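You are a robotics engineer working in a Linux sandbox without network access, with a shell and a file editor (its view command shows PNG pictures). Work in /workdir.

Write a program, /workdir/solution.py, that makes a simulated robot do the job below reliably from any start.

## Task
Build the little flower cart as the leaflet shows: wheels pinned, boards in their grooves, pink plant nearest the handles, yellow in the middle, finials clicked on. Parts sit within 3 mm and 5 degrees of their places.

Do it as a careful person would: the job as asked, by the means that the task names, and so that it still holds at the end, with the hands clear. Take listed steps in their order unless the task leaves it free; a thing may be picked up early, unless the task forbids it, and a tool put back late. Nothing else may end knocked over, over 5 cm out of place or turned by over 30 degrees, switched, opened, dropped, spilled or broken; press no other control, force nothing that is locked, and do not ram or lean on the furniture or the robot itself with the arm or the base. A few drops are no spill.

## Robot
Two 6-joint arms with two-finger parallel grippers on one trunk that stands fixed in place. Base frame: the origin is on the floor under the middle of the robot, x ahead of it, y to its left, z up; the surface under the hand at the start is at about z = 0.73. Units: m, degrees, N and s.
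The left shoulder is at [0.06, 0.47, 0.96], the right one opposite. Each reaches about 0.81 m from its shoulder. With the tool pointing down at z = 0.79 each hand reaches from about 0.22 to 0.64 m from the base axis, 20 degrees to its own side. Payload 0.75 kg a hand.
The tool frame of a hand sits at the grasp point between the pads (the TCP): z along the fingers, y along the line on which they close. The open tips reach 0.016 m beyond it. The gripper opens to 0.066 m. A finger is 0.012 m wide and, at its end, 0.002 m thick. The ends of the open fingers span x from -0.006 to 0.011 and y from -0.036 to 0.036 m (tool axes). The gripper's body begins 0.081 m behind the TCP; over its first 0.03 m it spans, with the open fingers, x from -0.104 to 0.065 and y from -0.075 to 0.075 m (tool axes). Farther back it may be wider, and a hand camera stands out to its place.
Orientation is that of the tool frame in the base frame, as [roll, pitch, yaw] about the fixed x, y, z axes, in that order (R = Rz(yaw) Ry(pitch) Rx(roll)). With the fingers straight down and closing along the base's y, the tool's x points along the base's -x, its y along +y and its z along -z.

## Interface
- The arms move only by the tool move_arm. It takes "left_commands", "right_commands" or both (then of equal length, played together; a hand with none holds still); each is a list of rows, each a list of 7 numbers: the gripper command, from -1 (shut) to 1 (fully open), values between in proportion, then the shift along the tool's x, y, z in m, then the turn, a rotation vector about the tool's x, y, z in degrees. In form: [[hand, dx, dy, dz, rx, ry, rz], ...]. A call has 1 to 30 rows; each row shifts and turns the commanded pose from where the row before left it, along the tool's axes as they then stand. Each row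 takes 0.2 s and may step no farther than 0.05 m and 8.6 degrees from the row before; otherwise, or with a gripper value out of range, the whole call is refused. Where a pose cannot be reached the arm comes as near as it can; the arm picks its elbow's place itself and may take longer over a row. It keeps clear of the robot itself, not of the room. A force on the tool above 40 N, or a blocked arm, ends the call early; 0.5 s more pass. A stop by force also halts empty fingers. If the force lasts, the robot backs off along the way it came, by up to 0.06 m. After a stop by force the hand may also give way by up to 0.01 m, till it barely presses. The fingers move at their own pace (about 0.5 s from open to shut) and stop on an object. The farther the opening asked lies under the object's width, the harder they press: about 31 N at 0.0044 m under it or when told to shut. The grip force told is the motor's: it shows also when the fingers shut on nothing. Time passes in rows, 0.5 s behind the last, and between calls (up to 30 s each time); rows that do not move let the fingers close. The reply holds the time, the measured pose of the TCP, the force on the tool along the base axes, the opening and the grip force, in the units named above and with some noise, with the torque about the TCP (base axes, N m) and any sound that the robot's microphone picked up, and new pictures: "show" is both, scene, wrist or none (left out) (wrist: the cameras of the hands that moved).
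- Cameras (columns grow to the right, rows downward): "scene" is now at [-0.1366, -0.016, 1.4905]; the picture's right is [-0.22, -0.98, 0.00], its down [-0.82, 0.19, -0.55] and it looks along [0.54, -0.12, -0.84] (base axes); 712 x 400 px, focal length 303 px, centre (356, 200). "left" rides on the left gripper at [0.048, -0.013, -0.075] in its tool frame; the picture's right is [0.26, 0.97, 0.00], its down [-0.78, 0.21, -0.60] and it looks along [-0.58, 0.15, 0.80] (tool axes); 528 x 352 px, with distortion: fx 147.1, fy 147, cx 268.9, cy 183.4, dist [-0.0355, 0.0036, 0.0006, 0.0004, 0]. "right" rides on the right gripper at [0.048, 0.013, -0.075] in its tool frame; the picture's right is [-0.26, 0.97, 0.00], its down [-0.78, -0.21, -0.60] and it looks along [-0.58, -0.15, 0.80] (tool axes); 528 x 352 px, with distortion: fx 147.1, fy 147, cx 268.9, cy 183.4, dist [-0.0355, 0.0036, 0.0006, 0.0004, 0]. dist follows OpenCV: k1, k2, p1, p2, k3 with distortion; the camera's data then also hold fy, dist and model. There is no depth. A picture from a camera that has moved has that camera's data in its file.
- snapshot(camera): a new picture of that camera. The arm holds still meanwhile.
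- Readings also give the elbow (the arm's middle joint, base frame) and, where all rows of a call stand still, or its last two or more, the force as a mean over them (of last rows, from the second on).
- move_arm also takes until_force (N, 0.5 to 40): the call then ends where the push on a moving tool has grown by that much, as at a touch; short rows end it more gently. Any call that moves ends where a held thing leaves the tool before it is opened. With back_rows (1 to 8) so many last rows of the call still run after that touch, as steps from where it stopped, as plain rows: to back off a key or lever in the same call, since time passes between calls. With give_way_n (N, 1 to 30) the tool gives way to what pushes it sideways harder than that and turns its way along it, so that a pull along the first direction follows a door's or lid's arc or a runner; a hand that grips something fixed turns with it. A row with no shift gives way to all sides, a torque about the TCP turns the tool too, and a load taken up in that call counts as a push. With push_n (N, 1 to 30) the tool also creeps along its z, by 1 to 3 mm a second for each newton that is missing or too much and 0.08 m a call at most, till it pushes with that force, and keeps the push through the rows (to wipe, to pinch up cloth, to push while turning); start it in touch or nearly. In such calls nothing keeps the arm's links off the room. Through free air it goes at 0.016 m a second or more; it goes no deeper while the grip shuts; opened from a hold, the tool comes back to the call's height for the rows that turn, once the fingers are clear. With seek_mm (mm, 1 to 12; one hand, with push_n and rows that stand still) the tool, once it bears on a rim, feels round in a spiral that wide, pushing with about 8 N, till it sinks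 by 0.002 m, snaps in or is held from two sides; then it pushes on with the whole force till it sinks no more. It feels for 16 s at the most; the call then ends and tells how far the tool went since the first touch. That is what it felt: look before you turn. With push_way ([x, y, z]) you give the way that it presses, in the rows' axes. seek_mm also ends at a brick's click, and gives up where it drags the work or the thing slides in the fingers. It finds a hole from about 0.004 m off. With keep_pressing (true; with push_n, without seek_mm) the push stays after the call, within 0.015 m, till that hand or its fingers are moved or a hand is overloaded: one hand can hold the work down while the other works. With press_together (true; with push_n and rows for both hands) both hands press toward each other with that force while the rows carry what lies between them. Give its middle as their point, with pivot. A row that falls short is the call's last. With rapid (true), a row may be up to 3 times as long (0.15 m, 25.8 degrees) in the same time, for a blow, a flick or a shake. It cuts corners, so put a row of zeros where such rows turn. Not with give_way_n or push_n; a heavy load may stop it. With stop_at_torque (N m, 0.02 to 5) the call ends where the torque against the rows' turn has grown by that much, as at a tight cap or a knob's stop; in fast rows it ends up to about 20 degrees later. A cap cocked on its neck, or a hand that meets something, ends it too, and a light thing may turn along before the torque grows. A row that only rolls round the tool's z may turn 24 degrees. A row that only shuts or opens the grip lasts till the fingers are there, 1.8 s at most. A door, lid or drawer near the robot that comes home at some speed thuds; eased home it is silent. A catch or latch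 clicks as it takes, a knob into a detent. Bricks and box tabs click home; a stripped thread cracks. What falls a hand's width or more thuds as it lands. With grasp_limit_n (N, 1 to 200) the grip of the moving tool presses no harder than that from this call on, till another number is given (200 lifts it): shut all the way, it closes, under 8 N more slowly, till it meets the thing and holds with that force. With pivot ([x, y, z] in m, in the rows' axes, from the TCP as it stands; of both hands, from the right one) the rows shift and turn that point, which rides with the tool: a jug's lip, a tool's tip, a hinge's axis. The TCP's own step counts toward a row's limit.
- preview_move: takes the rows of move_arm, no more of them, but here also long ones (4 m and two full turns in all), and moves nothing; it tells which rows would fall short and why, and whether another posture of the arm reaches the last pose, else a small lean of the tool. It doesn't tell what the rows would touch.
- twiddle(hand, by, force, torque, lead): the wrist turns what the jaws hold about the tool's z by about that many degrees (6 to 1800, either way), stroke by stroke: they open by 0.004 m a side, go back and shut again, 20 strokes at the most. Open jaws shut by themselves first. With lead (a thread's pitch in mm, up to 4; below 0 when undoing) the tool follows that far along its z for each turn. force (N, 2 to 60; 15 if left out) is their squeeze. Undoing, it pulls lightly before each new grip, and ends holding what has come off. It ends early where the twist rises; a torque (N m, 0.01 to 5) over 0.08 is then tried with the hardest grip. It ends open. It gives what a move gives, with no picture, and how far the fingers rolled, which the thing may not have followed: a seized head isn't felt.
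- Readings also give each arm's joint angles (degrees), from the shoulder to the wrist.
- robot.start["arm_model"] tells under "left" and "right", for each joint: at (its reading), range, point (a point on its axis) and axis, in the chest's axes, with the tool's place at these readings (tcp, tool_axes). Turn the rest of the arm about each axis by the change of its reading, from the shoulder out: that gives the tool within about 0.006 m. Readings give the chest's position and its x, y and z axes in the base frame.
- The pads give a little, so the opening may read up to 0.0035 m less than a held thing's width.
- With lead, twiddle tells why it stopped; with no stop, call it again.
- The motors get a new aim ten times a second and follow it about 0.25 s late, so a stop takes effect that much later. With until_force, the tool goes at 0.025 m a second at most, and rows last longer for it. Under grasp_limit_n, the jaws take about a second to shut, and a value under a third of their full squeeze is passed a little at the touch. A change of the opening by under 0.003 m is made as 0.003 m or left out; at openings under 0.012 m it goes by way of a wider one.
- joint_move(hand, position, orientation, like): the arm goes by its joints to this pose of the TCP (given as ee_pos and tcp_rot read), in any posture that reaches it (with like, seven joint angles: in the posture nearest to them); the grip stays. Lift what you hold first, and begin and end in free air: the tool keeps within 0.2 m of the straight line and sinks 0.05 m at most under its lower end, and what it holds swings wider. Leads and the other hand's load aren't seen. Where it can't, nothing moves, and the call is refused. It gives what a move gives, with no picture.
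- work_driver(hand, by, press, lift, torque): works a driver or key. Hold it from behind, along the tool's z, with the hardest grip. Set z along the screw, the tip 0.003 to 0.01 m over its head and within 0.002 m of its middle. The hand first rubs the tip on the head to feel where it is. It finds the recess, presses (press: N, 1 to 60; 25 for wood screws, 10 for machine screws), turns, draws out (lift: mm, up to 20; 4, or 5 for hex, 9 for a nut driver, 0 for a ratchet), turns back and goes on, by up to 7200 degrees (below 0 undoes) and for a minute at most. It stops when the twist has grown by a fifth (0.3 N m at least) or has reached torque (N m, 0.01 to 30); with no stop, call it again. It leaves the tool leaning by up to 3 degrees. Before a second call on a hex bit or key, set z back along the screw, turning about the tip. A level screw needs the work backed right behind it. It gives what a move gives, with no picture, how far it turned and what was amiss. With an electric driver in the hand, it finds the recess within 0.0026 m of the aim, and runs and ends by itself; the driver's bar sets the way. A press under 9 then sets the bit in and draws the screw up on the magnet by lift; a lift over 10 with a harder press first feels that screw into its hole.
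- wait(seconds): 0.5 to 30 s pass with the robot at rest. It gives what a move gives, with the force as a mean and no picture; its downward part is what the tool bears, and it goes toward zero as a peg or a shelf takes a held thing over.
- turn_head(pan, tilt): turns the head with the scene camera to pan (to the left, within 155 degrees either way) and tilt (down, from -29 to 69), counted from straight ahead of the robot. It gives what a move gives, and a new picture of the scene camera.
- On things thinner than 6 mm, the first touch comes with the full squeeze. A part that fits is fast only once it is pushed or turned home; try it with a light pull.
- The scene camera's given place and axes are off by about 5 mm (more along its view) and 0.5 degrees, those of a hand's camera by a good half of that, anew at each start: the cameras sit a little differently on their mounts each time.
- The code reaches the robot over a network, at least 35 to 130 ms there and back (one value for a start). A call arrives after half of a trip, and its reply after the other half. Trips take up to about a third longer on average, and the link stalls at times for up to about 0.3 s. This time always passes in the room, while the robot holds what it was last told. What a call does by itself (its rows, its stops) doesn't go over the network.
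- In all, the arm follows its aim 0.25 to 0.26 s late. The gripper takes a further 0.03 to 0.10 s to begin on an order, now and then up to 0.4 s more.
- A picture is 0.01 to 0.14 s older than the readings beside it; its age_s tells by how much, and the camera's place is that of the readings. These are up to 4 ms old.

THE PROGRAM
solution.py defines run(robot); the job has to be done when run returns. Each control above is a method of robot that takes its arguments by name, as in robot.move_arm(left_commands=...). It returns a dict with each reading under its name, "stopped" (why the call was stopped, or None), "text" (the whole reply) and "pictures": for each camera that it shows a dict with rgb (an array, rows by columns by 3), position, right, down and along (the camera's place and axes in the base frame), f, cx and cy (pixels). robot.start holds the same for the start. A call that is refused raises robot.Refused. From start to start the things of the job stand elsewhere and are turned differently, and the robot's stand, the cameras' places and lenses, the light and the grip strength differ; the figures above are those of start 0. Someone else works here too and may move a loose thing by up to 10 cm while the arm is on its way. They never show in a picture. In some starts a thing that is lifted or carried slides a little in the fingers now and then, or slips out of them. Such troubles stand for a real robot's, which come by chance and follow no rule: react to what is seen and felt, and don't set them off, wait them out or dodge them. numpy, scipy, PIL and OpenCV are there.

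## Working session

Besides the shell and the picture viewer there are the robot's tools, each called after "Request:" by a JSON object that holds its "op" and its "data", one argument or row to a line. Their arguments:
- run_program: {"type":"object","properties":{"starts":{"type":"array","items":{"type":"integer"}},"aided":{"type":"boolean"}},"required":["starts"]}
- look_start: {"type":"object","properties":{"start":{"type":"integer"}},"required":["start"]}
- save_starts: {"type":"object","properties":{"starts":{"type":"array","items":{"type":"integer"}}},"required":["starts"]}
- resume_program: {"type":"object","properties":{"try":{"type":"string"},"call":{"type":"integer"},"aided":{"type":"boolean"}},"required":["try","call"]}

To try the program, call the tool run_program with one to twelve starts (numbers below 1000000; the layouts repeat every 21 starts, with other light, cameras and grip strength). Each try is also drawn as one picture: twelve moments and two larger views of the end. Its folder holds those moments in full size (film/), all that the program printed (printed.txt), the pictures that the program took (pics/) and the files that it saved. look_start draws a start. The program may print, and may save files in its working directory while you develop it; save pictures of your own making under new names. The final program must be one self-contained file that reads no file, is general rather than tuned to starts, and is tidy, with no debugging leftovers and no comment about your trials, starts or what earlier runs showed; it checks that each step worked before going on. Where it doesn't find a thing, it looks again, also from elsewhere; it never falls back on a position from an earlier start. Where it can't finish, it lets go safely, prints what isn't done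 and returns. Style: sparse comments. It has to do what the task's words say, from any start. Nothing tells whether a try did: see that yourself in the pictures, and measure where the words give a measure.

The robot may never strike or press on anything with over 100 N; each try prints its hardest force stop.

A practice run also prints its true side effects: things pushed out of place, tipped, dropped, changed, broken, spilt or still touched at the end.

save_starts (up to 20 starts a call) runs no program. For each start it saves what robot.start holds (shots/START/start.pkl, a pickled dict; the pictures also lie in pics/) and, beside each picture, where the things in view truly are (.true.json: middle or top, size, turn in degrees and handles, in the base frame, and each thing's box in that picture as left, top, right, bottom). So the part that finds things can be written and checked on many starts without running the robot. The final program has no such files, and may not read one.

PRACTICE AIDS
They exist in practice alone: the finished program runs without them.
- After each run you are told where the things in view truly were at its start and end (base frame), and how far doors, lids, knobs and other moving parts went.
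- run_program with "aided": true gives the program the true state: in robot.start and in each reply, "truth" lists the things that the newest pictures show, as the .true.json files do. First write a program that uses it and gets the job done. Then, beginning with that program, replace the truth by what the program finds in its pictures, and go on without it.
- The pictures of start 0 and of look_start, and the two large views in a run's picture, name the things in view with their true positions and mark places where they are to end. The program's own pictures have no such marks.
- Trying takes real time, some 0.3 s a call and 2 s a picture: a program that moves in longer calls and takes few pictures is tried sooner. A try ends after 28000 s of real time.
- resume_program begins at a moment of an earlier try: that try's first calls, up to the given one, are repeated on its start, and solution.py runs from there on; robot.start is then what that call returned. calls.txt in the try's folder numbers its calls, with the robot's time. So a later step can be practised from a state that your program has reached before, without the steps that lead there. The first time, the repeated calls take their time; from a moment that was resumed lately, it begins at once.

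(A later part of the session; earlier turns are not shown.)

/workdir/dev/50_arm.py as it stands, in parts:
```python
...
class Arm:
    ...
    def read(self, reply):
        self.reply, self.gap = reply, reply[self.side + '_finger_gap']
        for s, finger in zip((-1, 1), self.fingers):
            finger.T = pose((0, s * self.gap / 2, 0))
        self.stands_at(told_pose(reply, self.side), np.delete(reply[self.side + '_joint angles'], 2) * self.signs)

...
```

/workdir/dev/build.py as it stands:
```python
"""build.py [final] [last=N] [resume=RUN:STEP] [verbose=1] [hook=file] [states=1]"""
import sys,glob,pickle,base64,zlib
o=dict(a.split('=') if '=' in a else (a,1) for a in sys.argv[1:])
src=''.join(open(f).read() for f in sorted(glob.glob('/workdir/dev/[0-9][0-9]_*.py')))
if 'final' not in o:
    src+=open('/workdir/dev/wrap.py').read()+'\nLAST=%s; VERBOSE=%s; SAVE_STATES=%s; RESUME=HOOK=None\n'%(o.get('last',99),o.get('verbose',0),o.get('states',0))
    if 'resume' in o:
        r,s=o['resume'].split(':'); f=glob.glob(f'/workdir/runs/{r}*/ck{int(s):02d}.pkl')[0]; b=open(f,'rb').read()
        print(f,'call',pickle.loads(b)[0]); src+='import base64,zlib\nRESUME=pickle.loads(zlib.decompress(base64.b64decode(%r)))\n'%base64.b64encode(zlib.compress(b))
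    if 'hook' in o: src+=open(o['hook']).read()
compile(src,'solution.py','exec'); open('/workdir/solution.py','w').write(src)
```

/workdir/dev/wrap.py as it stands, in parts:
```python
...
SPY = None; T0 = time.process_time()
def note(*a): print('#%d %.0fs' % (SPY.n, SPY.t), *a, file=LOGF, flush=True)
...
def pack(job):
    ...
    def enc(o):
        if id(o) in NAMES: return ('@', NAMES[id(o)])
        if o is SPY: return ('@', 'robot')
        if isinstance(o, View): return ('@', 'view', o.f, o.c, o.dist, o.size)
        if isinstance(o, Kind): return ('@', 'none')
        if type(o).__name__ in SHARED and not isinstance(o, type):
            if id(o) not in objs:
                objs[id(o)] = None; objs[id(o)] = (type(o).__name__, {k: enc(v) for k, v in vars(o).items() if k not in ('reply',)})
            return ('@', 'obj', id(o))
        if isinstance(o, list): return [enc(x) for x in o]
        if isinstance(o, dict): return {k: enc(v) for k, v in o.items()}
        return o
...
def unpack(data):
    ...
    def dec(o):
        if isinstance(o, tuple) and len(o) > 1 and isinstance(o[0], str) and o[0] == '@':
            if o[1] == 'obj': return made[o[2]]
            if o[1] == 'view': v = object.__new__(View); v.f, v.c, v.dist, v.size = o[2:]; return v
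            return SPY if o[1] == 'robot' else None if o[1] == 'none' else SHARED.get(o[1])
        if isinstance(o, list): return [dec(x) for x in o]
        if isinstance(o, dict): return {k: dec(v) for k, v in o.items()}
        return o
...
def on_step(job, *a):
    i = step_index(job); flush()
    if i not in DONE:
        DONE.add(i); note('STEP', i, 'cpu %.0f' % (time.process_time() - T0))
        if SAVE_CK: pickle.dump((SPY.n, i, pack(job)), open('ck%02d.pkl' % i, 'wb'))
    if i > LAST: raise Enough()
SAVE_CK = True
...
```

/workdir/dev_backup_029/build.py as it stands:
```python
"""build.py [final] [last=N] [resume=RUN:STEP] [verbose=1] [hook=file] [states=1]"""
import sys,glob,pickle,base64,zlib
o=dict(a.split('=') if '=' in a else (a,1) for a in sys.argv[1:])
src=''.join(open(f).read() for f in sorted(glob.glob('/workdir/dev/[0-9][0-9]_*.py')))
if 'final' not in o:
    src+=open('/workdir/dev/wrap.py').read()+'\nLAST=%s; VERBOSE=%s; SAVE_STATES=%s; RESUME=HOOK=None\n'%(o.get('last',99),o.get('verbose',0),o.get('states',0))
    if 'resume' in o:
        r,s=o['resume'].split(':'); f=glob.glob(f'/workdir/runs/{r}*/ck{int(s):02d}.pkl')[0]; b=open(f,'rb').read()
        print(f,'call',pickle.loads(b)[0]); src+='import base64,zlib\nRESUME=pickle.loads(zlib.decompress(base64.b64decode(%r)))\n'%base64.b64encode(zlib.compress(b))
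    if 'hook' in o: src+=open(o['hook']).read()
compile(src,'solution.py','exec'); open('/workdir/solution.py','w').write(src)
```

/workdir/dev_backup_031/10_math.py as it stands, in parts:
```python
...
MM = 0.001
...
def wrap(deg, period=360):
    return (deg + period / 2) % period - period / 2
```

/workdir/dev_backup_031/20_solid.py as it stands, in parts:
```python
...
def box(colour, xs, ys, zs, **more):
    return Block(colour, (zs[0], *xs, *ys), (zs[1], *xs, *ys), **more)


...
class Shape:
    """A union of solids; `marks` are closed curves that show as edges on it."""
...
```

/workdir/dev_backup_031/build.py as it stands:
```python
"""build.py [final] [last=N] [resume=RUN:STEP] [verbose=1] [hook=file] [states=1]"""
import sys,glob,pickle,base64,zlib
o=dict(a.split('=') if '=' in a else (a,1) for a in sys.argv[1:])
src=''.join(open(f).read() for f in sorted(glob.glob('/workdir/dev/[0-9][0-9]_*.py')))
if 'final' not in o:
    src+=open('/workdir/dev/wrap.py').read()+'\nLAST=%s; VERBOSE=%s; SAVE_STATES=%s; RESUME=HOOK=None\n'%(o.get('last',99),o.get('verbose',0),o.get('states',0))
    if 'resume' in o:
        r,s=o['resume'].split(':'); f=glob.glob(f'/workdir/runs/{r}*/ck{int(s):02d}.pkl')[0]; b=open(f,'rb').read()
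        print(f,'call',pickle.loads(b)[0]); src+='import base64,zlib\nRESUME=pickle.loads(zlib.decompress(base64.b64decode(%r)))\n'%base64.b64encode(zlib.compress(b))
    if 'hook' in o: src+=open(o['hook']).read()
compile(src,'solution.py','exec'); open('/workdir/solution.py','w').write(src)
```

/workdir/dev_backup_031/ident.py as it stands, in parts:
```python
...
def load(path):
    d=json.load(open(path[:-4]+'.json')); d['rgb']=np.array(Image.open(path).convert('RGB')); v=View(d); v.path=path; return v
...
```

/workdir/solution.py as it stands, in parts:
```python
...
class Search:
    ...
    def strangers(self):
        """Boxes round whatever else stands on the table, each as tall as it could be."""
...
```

```bash
cd /workdir; sed -n 1,279p dev/20_solid.py
```

```text
# ---------------------------------------------------------------- solid models (sizes in mm)

(UNKNOWN, GREY, WHITE, WOOD, RED, BRASS, SAGE, GREEN, CLAY, PINK, YELLOW, PURPLE, DARK, BLACK) = range(14)
COLOURS = np.array([(120, 120, 112), (128, 127, 122), (194, 188, 176), (150, 116, 77), (135, 44, 37), (140, 105, 35),
                    (106, 128, 100), (56, 98, 62), (135, 70, 43), (205, 137, 146), (205, 168, 38), (85, 47, 124),
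                    (42, 42, 28), (32, 32, 32)], float)
CORNERS = np.array(list(itertools.product((0, 1), repeat=3)))
FACES = [np.flatnonzero(CORNERS[:, axis] == end) for axis in range(3) for end in (0, 1)]
RIBS = [(i, j) for i, j in itertools.combinations(range(8), 2) if abs(CORNERS[i] - CORNERS[j]).sum() == 1]


class Block:
    """Joins two rectangles (z, x0, x1, y0, y1). `cuts` are solids taken out of it."""

    def __init__(self, colour, near, far, T=np.eye(4), cuts=(), edges=True):
        self.colour, self.cuts, self.edges = colour, cuts, edges
        self.hull = put(T, np.array([(s[1 + i], s[3 + j], s[0]) for s in (near, far) for i in (0, 1) for j in (0, 1)]) * MM)
        quads = self.hull[FACES]
        normals = unit(cross(quads[:, 0] - quads[:, 3], quads[:, 1] - quads[:, 2]))
        self.normals = normals * np.sign((normals * (quads.mean(1) - self.hull.mean(0))).sum(1))[:, None]
        self.levels = (self.normals * quads[:, 0]).sum(1)

    def creases(self, step):
        return [stretch(self.hull[i], self.hull[j], step) for i, j in RIBS]

    def contours(self, eye, step):
        return []

    @staticmethod
    def pack(solids):
        return np.array([s.normals for s in solids]), np.array([s.levels for s in solids])

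    @staticmethod
    def spans(eye, rays, normals, levels):
        rate = (rays @ normals.transpose(2, 1, 0).reshape(3, -1)).reshape(len(rays), 6, len(levels))
        t = (levels - normals @ eye).T / np.where(rate == 0, 1e-12, rate)
        return np.where(rate < 0, t, -np.inf).max(1), np.where(rate < 0, np.inf, t).min(1)

    @staticmethod
    def distance(points, normals, levels):
        d = (points @ normals.transpose(2, 1, 0).reshape(3, -1)).reshape(len(points), 3, 2, len(levels))
        d = (d - levels.T.reshape(3, 2, -1)).max(2)
        return np.sqrt((np.maximum(d, 0) ** 2).sum(1)) + np.minimum(d.max(1), 0)

    @staticmethod
    def normal(at, normals, levels):
        return normals[np.arange(len(at)), ((normals * at[:, None]).sum(-1) - levels).argmax(1)]


def box(colour, xs, ys, zs, **more):
    return Block(colour, (zs[0], *xs, *ys), (zs[1], *xs, *ys), **more)


class Cone:
    """A frustum from a to b with radii r0 and r1."""

    def __init__(self, colour, a, b, r0, r1=None, cuts=(), edges=True):
        self.colour, self.cuts, self.edges = colour, cuts, edges
        a, b = np.multiply(a, MM), np.multiply(b, MM)
        self.T, self.length = pose(a, frame(b - a)), np.linalg.norm(b - a)
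        self.r0, self.r1 = r0 * MM, (r0 if r1 is None else r1) * MM
        self.hull = put(self.T, np.concatenate([ring(r * 1.09, z, 8)[0] for r, z in ((self.r0, 0), (self.r1, self.length))]))

    def creases(self, step):
        rings = [ring(r, z, max(10, int(6.3 * r / step))) for r, z in ((self.r0, 0), (self.r1, self.length))]
        return [(put(self.T, p), t @ self.T[:3, :3].T) for p, t in rings]

    def contours(self, eye, step):
        e = put(inv(self.T), eye)
        c = np.clip((self.r0 + (self.r1 - self.r0) / self.length * e[2]) / max(np.hypot(*e[:2]), 1e-6), -1, 1)
        ways = [rz(heading(e) + sign * np.arccos(c) / DEG)[:, 0] for sign in (1, -1)]
        return [stretch(put(self.T, u * self.r0), put(self.T, u * self.r1 + EZ * self.length), step) for u in ways]

    @staticmethod
    def pack(solids):
        return [np.array(x) for x in zip(*((s.T[:3, 3], s.T[:3, 2], s.length, s.r0, (s.r1 - s.r0) / s.length) for s in solids))]

    @staticmethod
    def spans(eye, rays, base, axis, length, r0, slope):
        o = eye - base
        oz, dz = (o * axis).sum(1), rays @ axis.T
        dz = np.where(abs(dz) < 1e-9, 1e-9, dz)
        r, dr = r0 + slope * oz, slope * dz
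        a, b = 1 - dz * dz - dr * dr, rays @ o.T - oz * dz - r * dr
        a = np.where(abs(a) < 1e-12, 1e-12, a)
        disc = b * b - a * ((o * o).sum(1) - oz * oz - r * r)
        root = np.sqrt(abs(disc))
        lo = np.where((a < 0) & (dr <= 0), -np.inf, (-b - root) / a)
        hi = np.where((a < 0) & (dr > 0), np.inf, (-b + root) / a)
        t0, t1 = -oz / dz, (length - oz) / dz
        return np.where(disc > 0, np.maximum(lo, np.minimum(t0, t1)), np.inf), np.minimum(hi, np.maximum(t0, t1))

    @staticmethod
    def distance(points, base, axis, length, r0, slope):
        z = points @ axis.T - (base * axis).sum(1)
        square = (points ** 2).sum(1)[:, None] - 2 * points @ base.T + (base ** 2).sum(1) - z * z
        side, end = np.sqrt(abs(square)) - r0 - slope * np.clip(z, 0, length), np.maximum(-z, z - length)
        return np.hypot(np.maximum(side, 0), np.maximum(end, 0)) + np.minimum(np.maximum(side, end), 0)

    @staticmethod
    def normal(at, base, axis, length, r0, slope):
        z = ((at - base) * axis).sum(1, keepdims=True)
        side = unit(unit(at - base - z * axis) - slope[:, None] * axis)
        return np.where(z < 1e-6, -axis, np.where(z > length[:, None] - 1e-6, axis, side))


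class Ball:
    def __init__(self, colour, centre, r, edges=True):
        self.colour, self.cuts, self.edges = colour, (), edges
        self.centre, self.r = np.multiply(centre, MM), r * MM
        self.hull = self.centre + np.r_[np.eye(3), -np.eye(3), unit(CORNERS - 0.5)] * self.r

    def creases(self, step):
        return []

    def contours(self, eye, step):
        r, far, R = self.r, np.linalg.norm(eye - self.centre), frame(eye - self.centre)
        p, t = ring(r * np.sqrt(max(1 - (r / far) ** 2, 0)), r * r / far, max(16, int(6.3 * r / step)))
        return [(self.centre + p @ R.T, t @ R.T)]

    @staticmethod
    def pack(solids):
        return np.array([s.centre for s in solids]), np.array([s.r for s in solids])

    @staticmethod
    def spans(eye, rays, centre, r):
        b = rays @ (eye - centre).T
        disc = b * b - ((eye - centre) ** 2).sum(1) + r * r
        return np.where(disc > 0, -b - np.sqrt(abs(disc)), np.inf), -b + np.sqrt(abs(disc))

    @staticmethod
    def distance(points, centre, r):
        return np.linalg.norm(points[:, None] - centre, axis=-1) - r

    @staticmethod
    def normal(at, centre, r):
        return unit(at - centre)


def lathe(colour, profile, **more):
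    """Cones along z through a profile of (z, r)."""
    return [Cone(colour, (0, 0, z0), (0, 0, z1), r0, r1, **more)
            for (z0, r0), (z1, r1) in zip(profile, profile[1:]) if z0 != z1]


def ring(r, z, n):
    a = (np.arange(n) + 0.5) * 2 * np.pi / n
    c, s, o = np.cos(a), np.sin(a), np.zeros(n)
    return np.stack([r * c, r * s, o + z], 1), np.stack([-s, c, o], 1)


def stretch(a, b, step):
    n = max(1, int(np.linalg.norm(b - a) / step + 0.37))
    t = (np.arange(n)[:, None] + 0.5) / n
    return a + t * (b - a), np.repeat(unit(b - a)[None], n, 0)


def grouped(solids):
    kinds = [(kind, [i for i, s in enumerate(solids) if isinstance(s, kind)]) for kind in (Block, Cone, Ball)]
    return [(kind, np.array(k), kind.pack([solids[i] for i in k])) for kind, k in kinds if k]


class Shape:
    """A union of solids; `marks` are closed curves that show as edges on it."""

    def __init__(self, solids, marks=()):
        self.solids, self.marks, self.outlines = solids, marks, {}
        self.all = solids + list({id(c): c for s in solids for c in s.cuts}.values())
        self.cut_by = [(i, self.all.index(c)) for i, s in enumerate(solids) for c in s.cuts]
        self.groups, self.filled = grouped(self.all), grouped(solids)
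        self.colour = np.array([s.colour for s in self.all])
        self.hull = np.concatenate([s.hull for s in solids])
        self.low, self.high = self.hull.min(0), self.hull.max(0)
        self.centre = (self.low + self.high) / 2
        self.radius = np.linalg.norm(self.hull - self.centre, axis=1).max() + MM

    def cast(self, eye, rays):
        """Distance, colour and normal where rays from eye first meet the shape."""
        n, m = len(rays), len(self.solids)
        t0, t1 = np.empty((2, n, len(self.all)))
        for kind, k, data in self.groups:
            t0[:, k], t1[:, k] = kind.spans(eye, rays, *data)
        t0[t0 > t1] = np.inf
        t, face = t0[:, :m].copy(), np.tile(np.arange(m), (n, 1))
        for i, c in self.cut_by * 2:
            inside = (t0[:, c] - 1e-6 <= t[:, i]) & (t[:, i] < t1[:, c])
            t[inside, i], face[inside, i] = t1[inside, c], c
        t[(t > t1[:, :m] - 1e-5) | (t < 0.002)] = np.inf
        first = t.argmin(1)
        t, face, normal = t[np.arange(n), first], face[np.arange(n), first], np.zeros((n, 3))
        for kind, k, data in self.groups:
            hit = np.flatnonzero(np.isin(face, k) & (t < np.inf))
            normal[hit] = kind.normal(eye + rays[hit] * t[hit, None], *(x[np.searchsorted(k, face[hit])] for x in data))
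        return t, self.colour[face], normal * np.where(face == first, 1, -1)[:, None]

    def outline(self, eye, step):
        """Points and tangents on all edges and on the round solids' contours as seen from eye."""
        if step not in self.outlines:
            lines = [(np.zeros((0, 3)),) * 2] + [line for s in self.all if s.edges for line in s.creases(step)]
            lines += [(loop * MM, unit(np.roll(loop, -1, 0) - np.roll(loop, 1, 0))) for loop in self.marks]
            self.outlines[step] = [np.concatenate(x) for x in zip(*lines)]
        lines = [self.outlines[step]] + [line for s in self.solids if s.edges for line in s.contours(eye, step)]
        return [np.concatenate(x) for x in zip(*lines)]

    def distance(self, points):
        """How far each point lies outside the shape; holes count as filled."""
        return np.min([kind.distance(points, *data).min(1) for kind, _, data in self.filled], 0)


def cast(bodies, eye, rays):
    """What rays from eye meet among (shape, pose) bodies on the table: distance, colour, normal, body."""
    t = np.where(rays[:, 2] < -1e-6, (TABLE - 2e-4 - eye[2]) / np.minimum(rays[:, 2], -1e-6), 9.0)
    colour, normal = np.where(t < 1.6, GREY, UNKNOWN), np.tile(EZ, (len(rays), 1))
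    which = np.full(len(rays), -1)
    for i, (shape, T) in enumerate(bodies):
        to = put(T, shape.centre) - eye
        along = rays @ to
        k = np.flatnonzero((to @ to - along ** 2 < shape.radius ** 2) & (along > -shape.radius))
        if len(k):
            ti, ci, ni = shape.cast(put(inv(T), eye), rays[k] @ T[:3, :3])
            near = ti < t[k]
            k = k[near]
            t[k], colour[k], normal[k], which[k] = ti[near], ci[near], ni[near] @ T[:3, :3].T, i
    return t, colour, normal, which


# ---------------------------------------------------------------- pictures

class View:
    """A picture with its lens; points are given in the camera's axes (right, down, along)."""

    def __init__(self, picture):
        self.rgb = np.asarray(picture['rgb'])[..., :3].astype(np.float32)
        self.f = np.array([picture['f'], picture.get('fy', picture['f'])], float)
        self.c = np.array([picture['cx'], picture['cy']], float) - 0.5
        self.dist = np.array(picture.get('dist', np.zeros(5)), float)
        R = np.stack([picture['right'], picture['down'], picture['along']], 1)
        self.told = pose(picture['position'], Rotation.from_matrix(R).as_matrix())
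        self.size = np.array(self.rgb.shape[1::-1])
        self.log = cv2.GaussianBlur(np.log(self.rgb + 25), (0, 0), 0.6)
        self.linear = (self.rgb / 255) ** 2.2
        self.blurred = {}

    def slopes(self, blur):
        if blur not in self.blurred:
            image = cv2.GaussianBlur(self.log, (0, 0), blur)
            self.blurred[blur] = [cv2.Sobel(image, -1, *way, scale=0.25 * blur) for way in ((1, 0), (0, 1))]
        return self.blurred[blur]

    def warp(self, xy):
        k1, k2, p1, p2, k3 = self.dist
        x, y = xy[..., 0], xy[..., 1]
        r2 = np.minimum(x * x + y * y, 7)
        k = 1 + r2 * (k1 + r2 * (k2 + r2 * k3))
        return np.stack([x * k + 2 * p1 * x * y + p2 * (r2 + 2 * x * x),
                         y * k + p1 * (r2 + 2 * y * y) + 2 * p2 * x * y], -1)

    def project(self, points):
        return self.warp(points[..., :2] / np.maximum(points[..., 2:], 1e-3)) * self.f + self.c

    def rays(self, pixels):
        target = (np.asarray(pixels, float) - self.c) / self.f
        xy = target.copy()
        for _ in range(8 if self.dist.any() else 0):
            xy += 1.08 * (target - self.warp(xy))
        return unit(np.concatenate([xy, np.ones_like(xy[..., :1])], -1))

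    def shows(self, points, border=3):
        uv = self.project(points)
        return (points[..., 2] > 0.01) & ((uv > border) & (uv < self.size - 1 - border)).all(-1)

    @staticmethod
    def sample(image, uv):
        flat = uv.reshape(-1, 2).astype(np.float32)
        flat = np.r_[flat, np.zeros((-len(flat) % 512 or 512, 2), np.float32)].reshape(-1, 512, 2)
        out = cv2.remap(image, flat, None, cv2.INTER_LINEAR, borderMode=cv2.BORDER_REPLICATE)
        return out.reshape((-1,) + image.shape[2:])[:uv.size // 2].reshape(uv.shape[:-1] + image.shape[2:])
```

```bash
cd /workdir; sed -n 140,216p dev/45_search.py; cat /tmp/dry_a.txt /tmp/dry_b.txt | cut -c1-60
```

```text
            cv2.resize(x.reshape(size[1] // 2, size[0] // 2, -1).astype(np.float32), size, interpolation=cv2.INTER_NEAREST)
            for x in maps)
        shadows = expected - 0.35, *(np.roll(expected, by, (0, 1)) for by in ((2, 0), (-2, 0), (0, 2), (0, -2)))
        self.odd = np.min([unlike(self.log, x) for x in (expected, *shadows)], 0)

    def at_height(self, pixel, z):
        ray = self.rays(pixel)
        return self.eye + ray * (z - self.eye[2]) / min(ray[2], -0.05)

    def strangers(self):
        """Boxes round whatever else stands on the table, each as tall as it could be."""
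        odd = cv2.morphologyEx((self.odd * self.bench * self.bare > 0.5).astype(np.uint8), cv2.MORPH_OPEN, np.ones((4, 4)))
        count, labels = cv2.connectedComponents(odd)
        boxes = []
        for label in range(1, count):
            x, y, z = np.transpose([self.at_height(pixel, TABLE) for pixel in np.argwhere(labels == label)[::3, ::-1]]) / MM
            if min(np.ptp(x), np.ptp(y)) > 35:
                boxes.append(Shape([box(UNKNOWN, (x.min(), x.max()), (y.min(), y.max()), (z[0], z[0] + min(np.ptp(x), 120)))]))
        return boxes

    def seeds(self, colours, radius, count):
        """Pixels at the middle of unexplained patches of these colours and about this size."""
        self.hued = np.maximum(self.odd - np.min([unlike(self.log, shade(c, 0.6 * EZ), c == BRASS) for c in colours], 0), 0).astype(np.float32)
        reach = self.view.f[0] * radius / np.percentile(self.far[self.bench > 0], 30)
        near, wide = (cv2.GaussianBlur(self.hued, (0, 0), max(1.0, reach / 3) * k) for k in (1, 2.5))
        blobs, seeds = (near - (1.5 if radius < 0.03 else 0.5) * wide) * self.bench, []
        while len(seeds) < count and blobs.max() > 0.01:
            v, u = np.unravel_index(blobs.argmax(), blobs.shape)
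            seeds.append(np.array([u, v], float))
            cv2.circle(blobs, (int(u), int(v)), int(reach * 0.8) + 3, 0, -1)
        return seeds

    def rate(self, parts, R, pixel, span):
        """Slides a picture of the parts, turned by R, about a pixel. Returns the best (quality, pixel, pose)."""
        shape = parts[0][0]
        T = resting(shape, R)
        centre = put(T, shape.centre)
        middle = self.at_height(pixel, centre[2])
        size = min(self.view.f[0] * shape.radius / np.linalg.norm(middle - self.eye), 150)
        stride = max(size / 16, 0.7)
        grid = lattice(*[np.arange(-22, 23) * stride] * 2)
        placed = shifted(T, middle - centre)
        depth, colour, normal, which = cast([(s, placed @ U) for s, U in parts], self.eye, self.rays(pixel + grid))
        mask = (which >= 0).reshape(45, 45).astype(np.uint8)
        gap, band = (2 * int(px / stride + 0.7) + 1 for px in (0.8 + size / 30, 2.8 + size / 7))
        ring = cv2.dilate(mask, np.ones((band, band))) > cv2.dilate(mask, np.ones((gap, gap)))
        inner, outer = (k[::len(k) // n + 1] for k, n in ((np.flatnonzero(mask), 250), (np.flatnonzero(ring), 100)))
        if not len(inner) or not len(outer):
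            return -1.0, pixel, placed
        shifts = pixel + lattice(*[np.linspace(-1, 1, 11) * (span * size + 1)] * 2)
        at, sample = shifts[:, None] + grid[inner], self.view.sample
        shown = (sample(self.far, at) > depth[inner] - 0.01) & ((at > 0) & (at < self.view.size - 1)).all(-1)
        gain = sample(self.odd, at) - unlike(sample(self.log, at), shade(colour[inner], normal[inner]), colour[inner] == BRASS)
        quality = (gain * shown).sum(1) / np.maximum(shown.sum(1), 0.6 * len(inner))
        around = shifts[:, None] + grid[outer]
        quality -= (0.3 * sample(self.odd, around) + 0.4 * sample(self.hued, around)).mean(1) * ring.sum() / mask.sum()
        best = quality.argmax()
        return quality[best], shifts[best], shifted(T, self.at_height(shifts[best], centre[2]) - centre)

    def find(self, parts, rests, near=None):
        """Likely poses of the parts on the table, as (quality, pose), the best first.

        `rests` holds (orientation, period of its heading in degrees); the first part carries the others.
        """
        found, radius = [], parts[0][0].radius
        colours = {int(c) for shape, _ in parts for c in shape.colour} - {DARK, WHITE} or {WHITE}
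        for seed in self.seeds(colours, radius, 6 if radius > 0.1 else 10):
            if near is not None and np.linalg.norm(self.at_height(seed, near[2]) - near) > 0.04 + radius:
                continue
            turns = [rz(yaw) @ R for R, period in rests for yaw in range(0, period, 15)]
            quality, pixel, T = max((self.rate(parts, R, seed, 0.5) for R in turns), key=lambda r: r[0])
            for step in (8, 4) if quality > -0.1 else ():
                quality, pixel, T = max((self.rate(parts, rz(yaw) @ T[:3, :3], pixel, step / 50)
                                         for yaw in (0, -step, step)), key=lambda r: r[0])
            if quality > 0 and on_bench(T[:3, 3]):
                found.append((quality, T))
        return sorted(found, key=lambda r: -r[0])
0  calls 1241 cpu 5 ch:l0.2 ch:r0.2 wh:r0.2 wh:r0.5 li:r0.5 
1  calls 1192 cpu 4 pi:r0.4 ch:l0.8 wh:r0.2 wh:r1.3 li:r0.6 
2  calls 1229 cpu 5 pi:r0.5 ch:l0.3 wh:r0.2 wh:r0.5 li:r0.5 
4  calls 1122 cpu 4 ch:r0.2 wh:r0.2 wh:r1.5 li:r0.6 li:r4.3 
5  calls 1387 cpu 33 pi:l0.4 pu:r1.2 li:r0.5 ch:l0.1 wh:r1.4
6  calls 1260 cpu 5 pi:r0.4 pu:r0.5 ch:l0.2 wh:r0.4 wh:r1.7 
7  calls 1252 cpu 40 pi:l0.5 pu:r0.4 ch:l0.4 wh:r0.3 wh:r0.6
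10  calls 1242 cpu 5 pi:l0.5 fi:l0.1 ch:l1.1 wh:r0.2 wh:r0.9
11  calls 1253 cpu 40 pi:r0.4 ye:r0.4 ch:l0.6 wh:r0.2 wh:r0.
12  calls 1237 cpu 20 pu:r0.5 ch:l0.7 wh:r0.2 wh:r1.0 li:r0.
13  calls 1294 cpu 42 pi:r0.5 fi:l0.0 ch:l0.6 wh:r0.2 wh:r0.
15  calls 1273 cpu 6 pi:r0.4 pu:l0.4 fi:l0.1 ch:l1.1 wh:r0.2
```

```bash
cd /workdir; python - <<'E'
s=open('dev/wrap.py').read()
s=s.replace("        if isinstance(o, Kind): return ('@', 'none')\n","        if isinstance(o, Kind): return ('@', 'none')\n        if isinstance(o, Shape): return ('@', 'box', o.low / MM, o.high / MM)\n")
s=s.replace("            if o[1] == 'view':","            if o[1] == 'box': return Shape([box(UNKNOWN, *zip(o[2], o[3]))])\n            if o[1] == 'view':")
s=s.replace("        if SAVE_CK: pickle.dump((SPY.n, i, pack(job)), open('ck%02d.pkl' % i, 'wb'))","        try:\n            if SAVE_CK: b = pickle.dumps((SPY.n, i, pack(job))); open('ck%02d.pkl' % i, 'wb').write(b)\n        except Exception as e: note('CKFAIL', repr(e))")
open('dev/wrap.py','w').write(s)
E
python dev/build.py last=1; for s in 24 31 35 38 40 21 43 25 48 28 29 32; do echo "== $s"; grep -v "^  @" runs/033_start$s/log.txt | grep -v -E "^ |Trace|pickle" | cut -c1-110 | head -30 | tail -n 22 | grep -v "find" ; done
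```

```text
== 24
#0 0s STEP 0 cpu 0
#10 21s TRUTH side board [395.,337.,755.] -82.0
#10 21s TRUTH cart wheel [681.,-68.,782.] -91.0
#10 21s TRUTH canopy pole [678.,-178.,813.] -91.0
#15 47s TRUTH linch pin [563.,-173.,736.] -98.0
#40 102s STEP 1 cpu 17

== 31
#0 0s STEP 0 cpu 0
#9 20s TRUTH side board [543.,301.,755.] -87.0
#9 20s TRUTH cart wheel [652.,-238.,782.] -103.0
#9 20s TRUTH canopy pole [628.,-345.,813.] -103.0
#30 83s TRUTH leaflet [884.,-5.,863.] -89.0
#39 96s STEP 1 cpu 17

== 35
#0 0s STEP 0 cpu 0
#9 20s TRUTH side board [490.,319.,755.] -108.0
#9 20s TRUTH cart wheel [589.,-220.,782.] -94.0
#9 20s TRUTH linch pin [674.,-155.,736.] 170.0
#9 20s TRUTH canopy pole [582.,-330.,813.] -94.0
#9 20s TRUTH ball finial [321.,89.,739.] 133.0
#40 99s STEP 1 cpu 18

== 38
#0 0s STEP 0 cpu 0
#9 21s TRUTH side board [402.,292.,755.] -75.0
#9 21s TRUTH cart wheel [621.,-247.,782.] -88.0
#9 21s TRUTH canopy pole [625.,-357.,813.] -88.0
#14 46s TRUTH leaflet [836.,112.,863.] -90.0
#39 100s STEP 1 cpu 17

== 40
#0 0s STEP 0 cpu 0
#9 18s TRUTH side board [472.,359.,755.] -99.0
#9 18s TRUTH cart wheel [608.,-214.,782.] -93.0
#9 18s TRUTH canopy pole [601.,-324.,813.] -93.0
#14 43s TRUTH linch pin [696.,-262.,736.] -40.0
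#38 90s STEP 1 cpu 18

== 21
#0 0s STEP 0 cpu 0
#10 22s TRUTH side board [473.,312.,755.] -87.0
#10 22s TRUTH cart wheel [612.,-224.,782.] -88.0
#10 22s TRUTH canopy pole [616.,-334.,813.] -88.0
#10 22s TRUTH ball finial [607.,45.,739.] 159.0
#39 94s STEP 1 cpu 17

== 43
#0 0s STEP 0 cpu 0
#9 20s TRUTH side board [523.,296.,755.] -88.0
#9 20s TRUTH cart wheel [662.,-228.,782.] -112.0
#9 20s TRUTH canopy pole [621.,-330.,813.] -112.0
#9 20s TRUTH ball finial [649.,417.,739.] -56.0
#39 99s STEP 1 cpu 18

== 25
#0 0s STEP 0 cpu 0
#9 18s TRUTH side board [397.,325.,755.] -91.0
#9 18s TRUTH cart wheel [670.,-242.,782.] -117.0
#9 18s TRUTH canopy pole [620.,-339.,813.] -117.0
#40 101s STEP 1 cpu 18

== 48
#0 0s STEP 0 cpu 0
#10 22s TRUTH side board [412.,352.,755.] -127.0
#10 22s TRUTH cart wheel [645.,-195.,782.] -73.0
#10 22s TRUTH canopy pole [676.,-301.,813.] -73.0
#10 22s TRUTH ball finial [559.,-89.,739.] 37.0
#40 96s STEP 1 cpu 18

== 28
#0 0s STEP 0 cpu 0
#9 17s TRUTH side board [385.,389.,755.] -102.0
#9 17s TRUTH cart wheel [578.,-146.,782.] -57.0
#9 17s TRUTH canopy pole [638.,-238.,813.] -57.0
#9 17s TRUTH ball finial [640.,388.,739.] -147.0
#38 97s STEP 1 cpu 18

== 29
#0 0s STEP 0 cpu 0
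#10 22s TRUTH side board [560.,378.,755.] -94.0
#10 22s TRUTH cart wheel [645.,-158.,782.] -85.0
#10 22s TRUTH canopy pole [655.,-268.,813.] -85.0
#10 22s TRUTH ball finial [403.,351.,739.] 92.0
#41 99s STEP 1 cpu 17

== 32
#0 0s STEP 0 cpu 0
#9 18s TRUTH side board [520.,293.,755.] -82.0
#9 18s TRUTH cart wheel [618.,-202.,782.] -87.0
#9 18s TRUTH canopy pole [625.,-312.,813.] -87.0
#38 90s STEP 1 cpu 17
```

```bash
cd /workdir; pkill -f dryall; python dev/build.py; cat > /tmp/t.py <<'E'
import runpy,pickle
g=runpy.run_path('/workdir/solution.py')
globals().update(g)
ck=pickle.load(open('/workdir/runs/033_start24/ck00.pkl','rb'))
job=g['unpack'](ck[2])
job.world.strangers=[g['Shape']([g['box'](0,(1,20),(3,40),(730,790))])]
b=pickle.dumps(g['pack'](job)); j2=g['unpack'](pickle.loads(b)); print(j2.world.strangers[0].low, j2.world.strangers[0].high)
E
python /tmp/t.py; for s in 24 31 35 38 40 21 43 25 48 28 29 32; do echo -n "$s: "; grep -c "find" runs/033_start$s/log.txt | tr '\n' ' '; grep "find.*False\|find.*None" runs/033_start$s/log.txt | tr '\n' ';'; echo; done
```

```text
[0.001 0.003 0.73 ] [0.02 0.04 0.79]
24: 9 
31: 9 
35: 9 
38: 9 
40: 9 
21: 9 
43: 9 
25: 9 
48: 9 
28: 9 
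29: 9 
32: 9 
```

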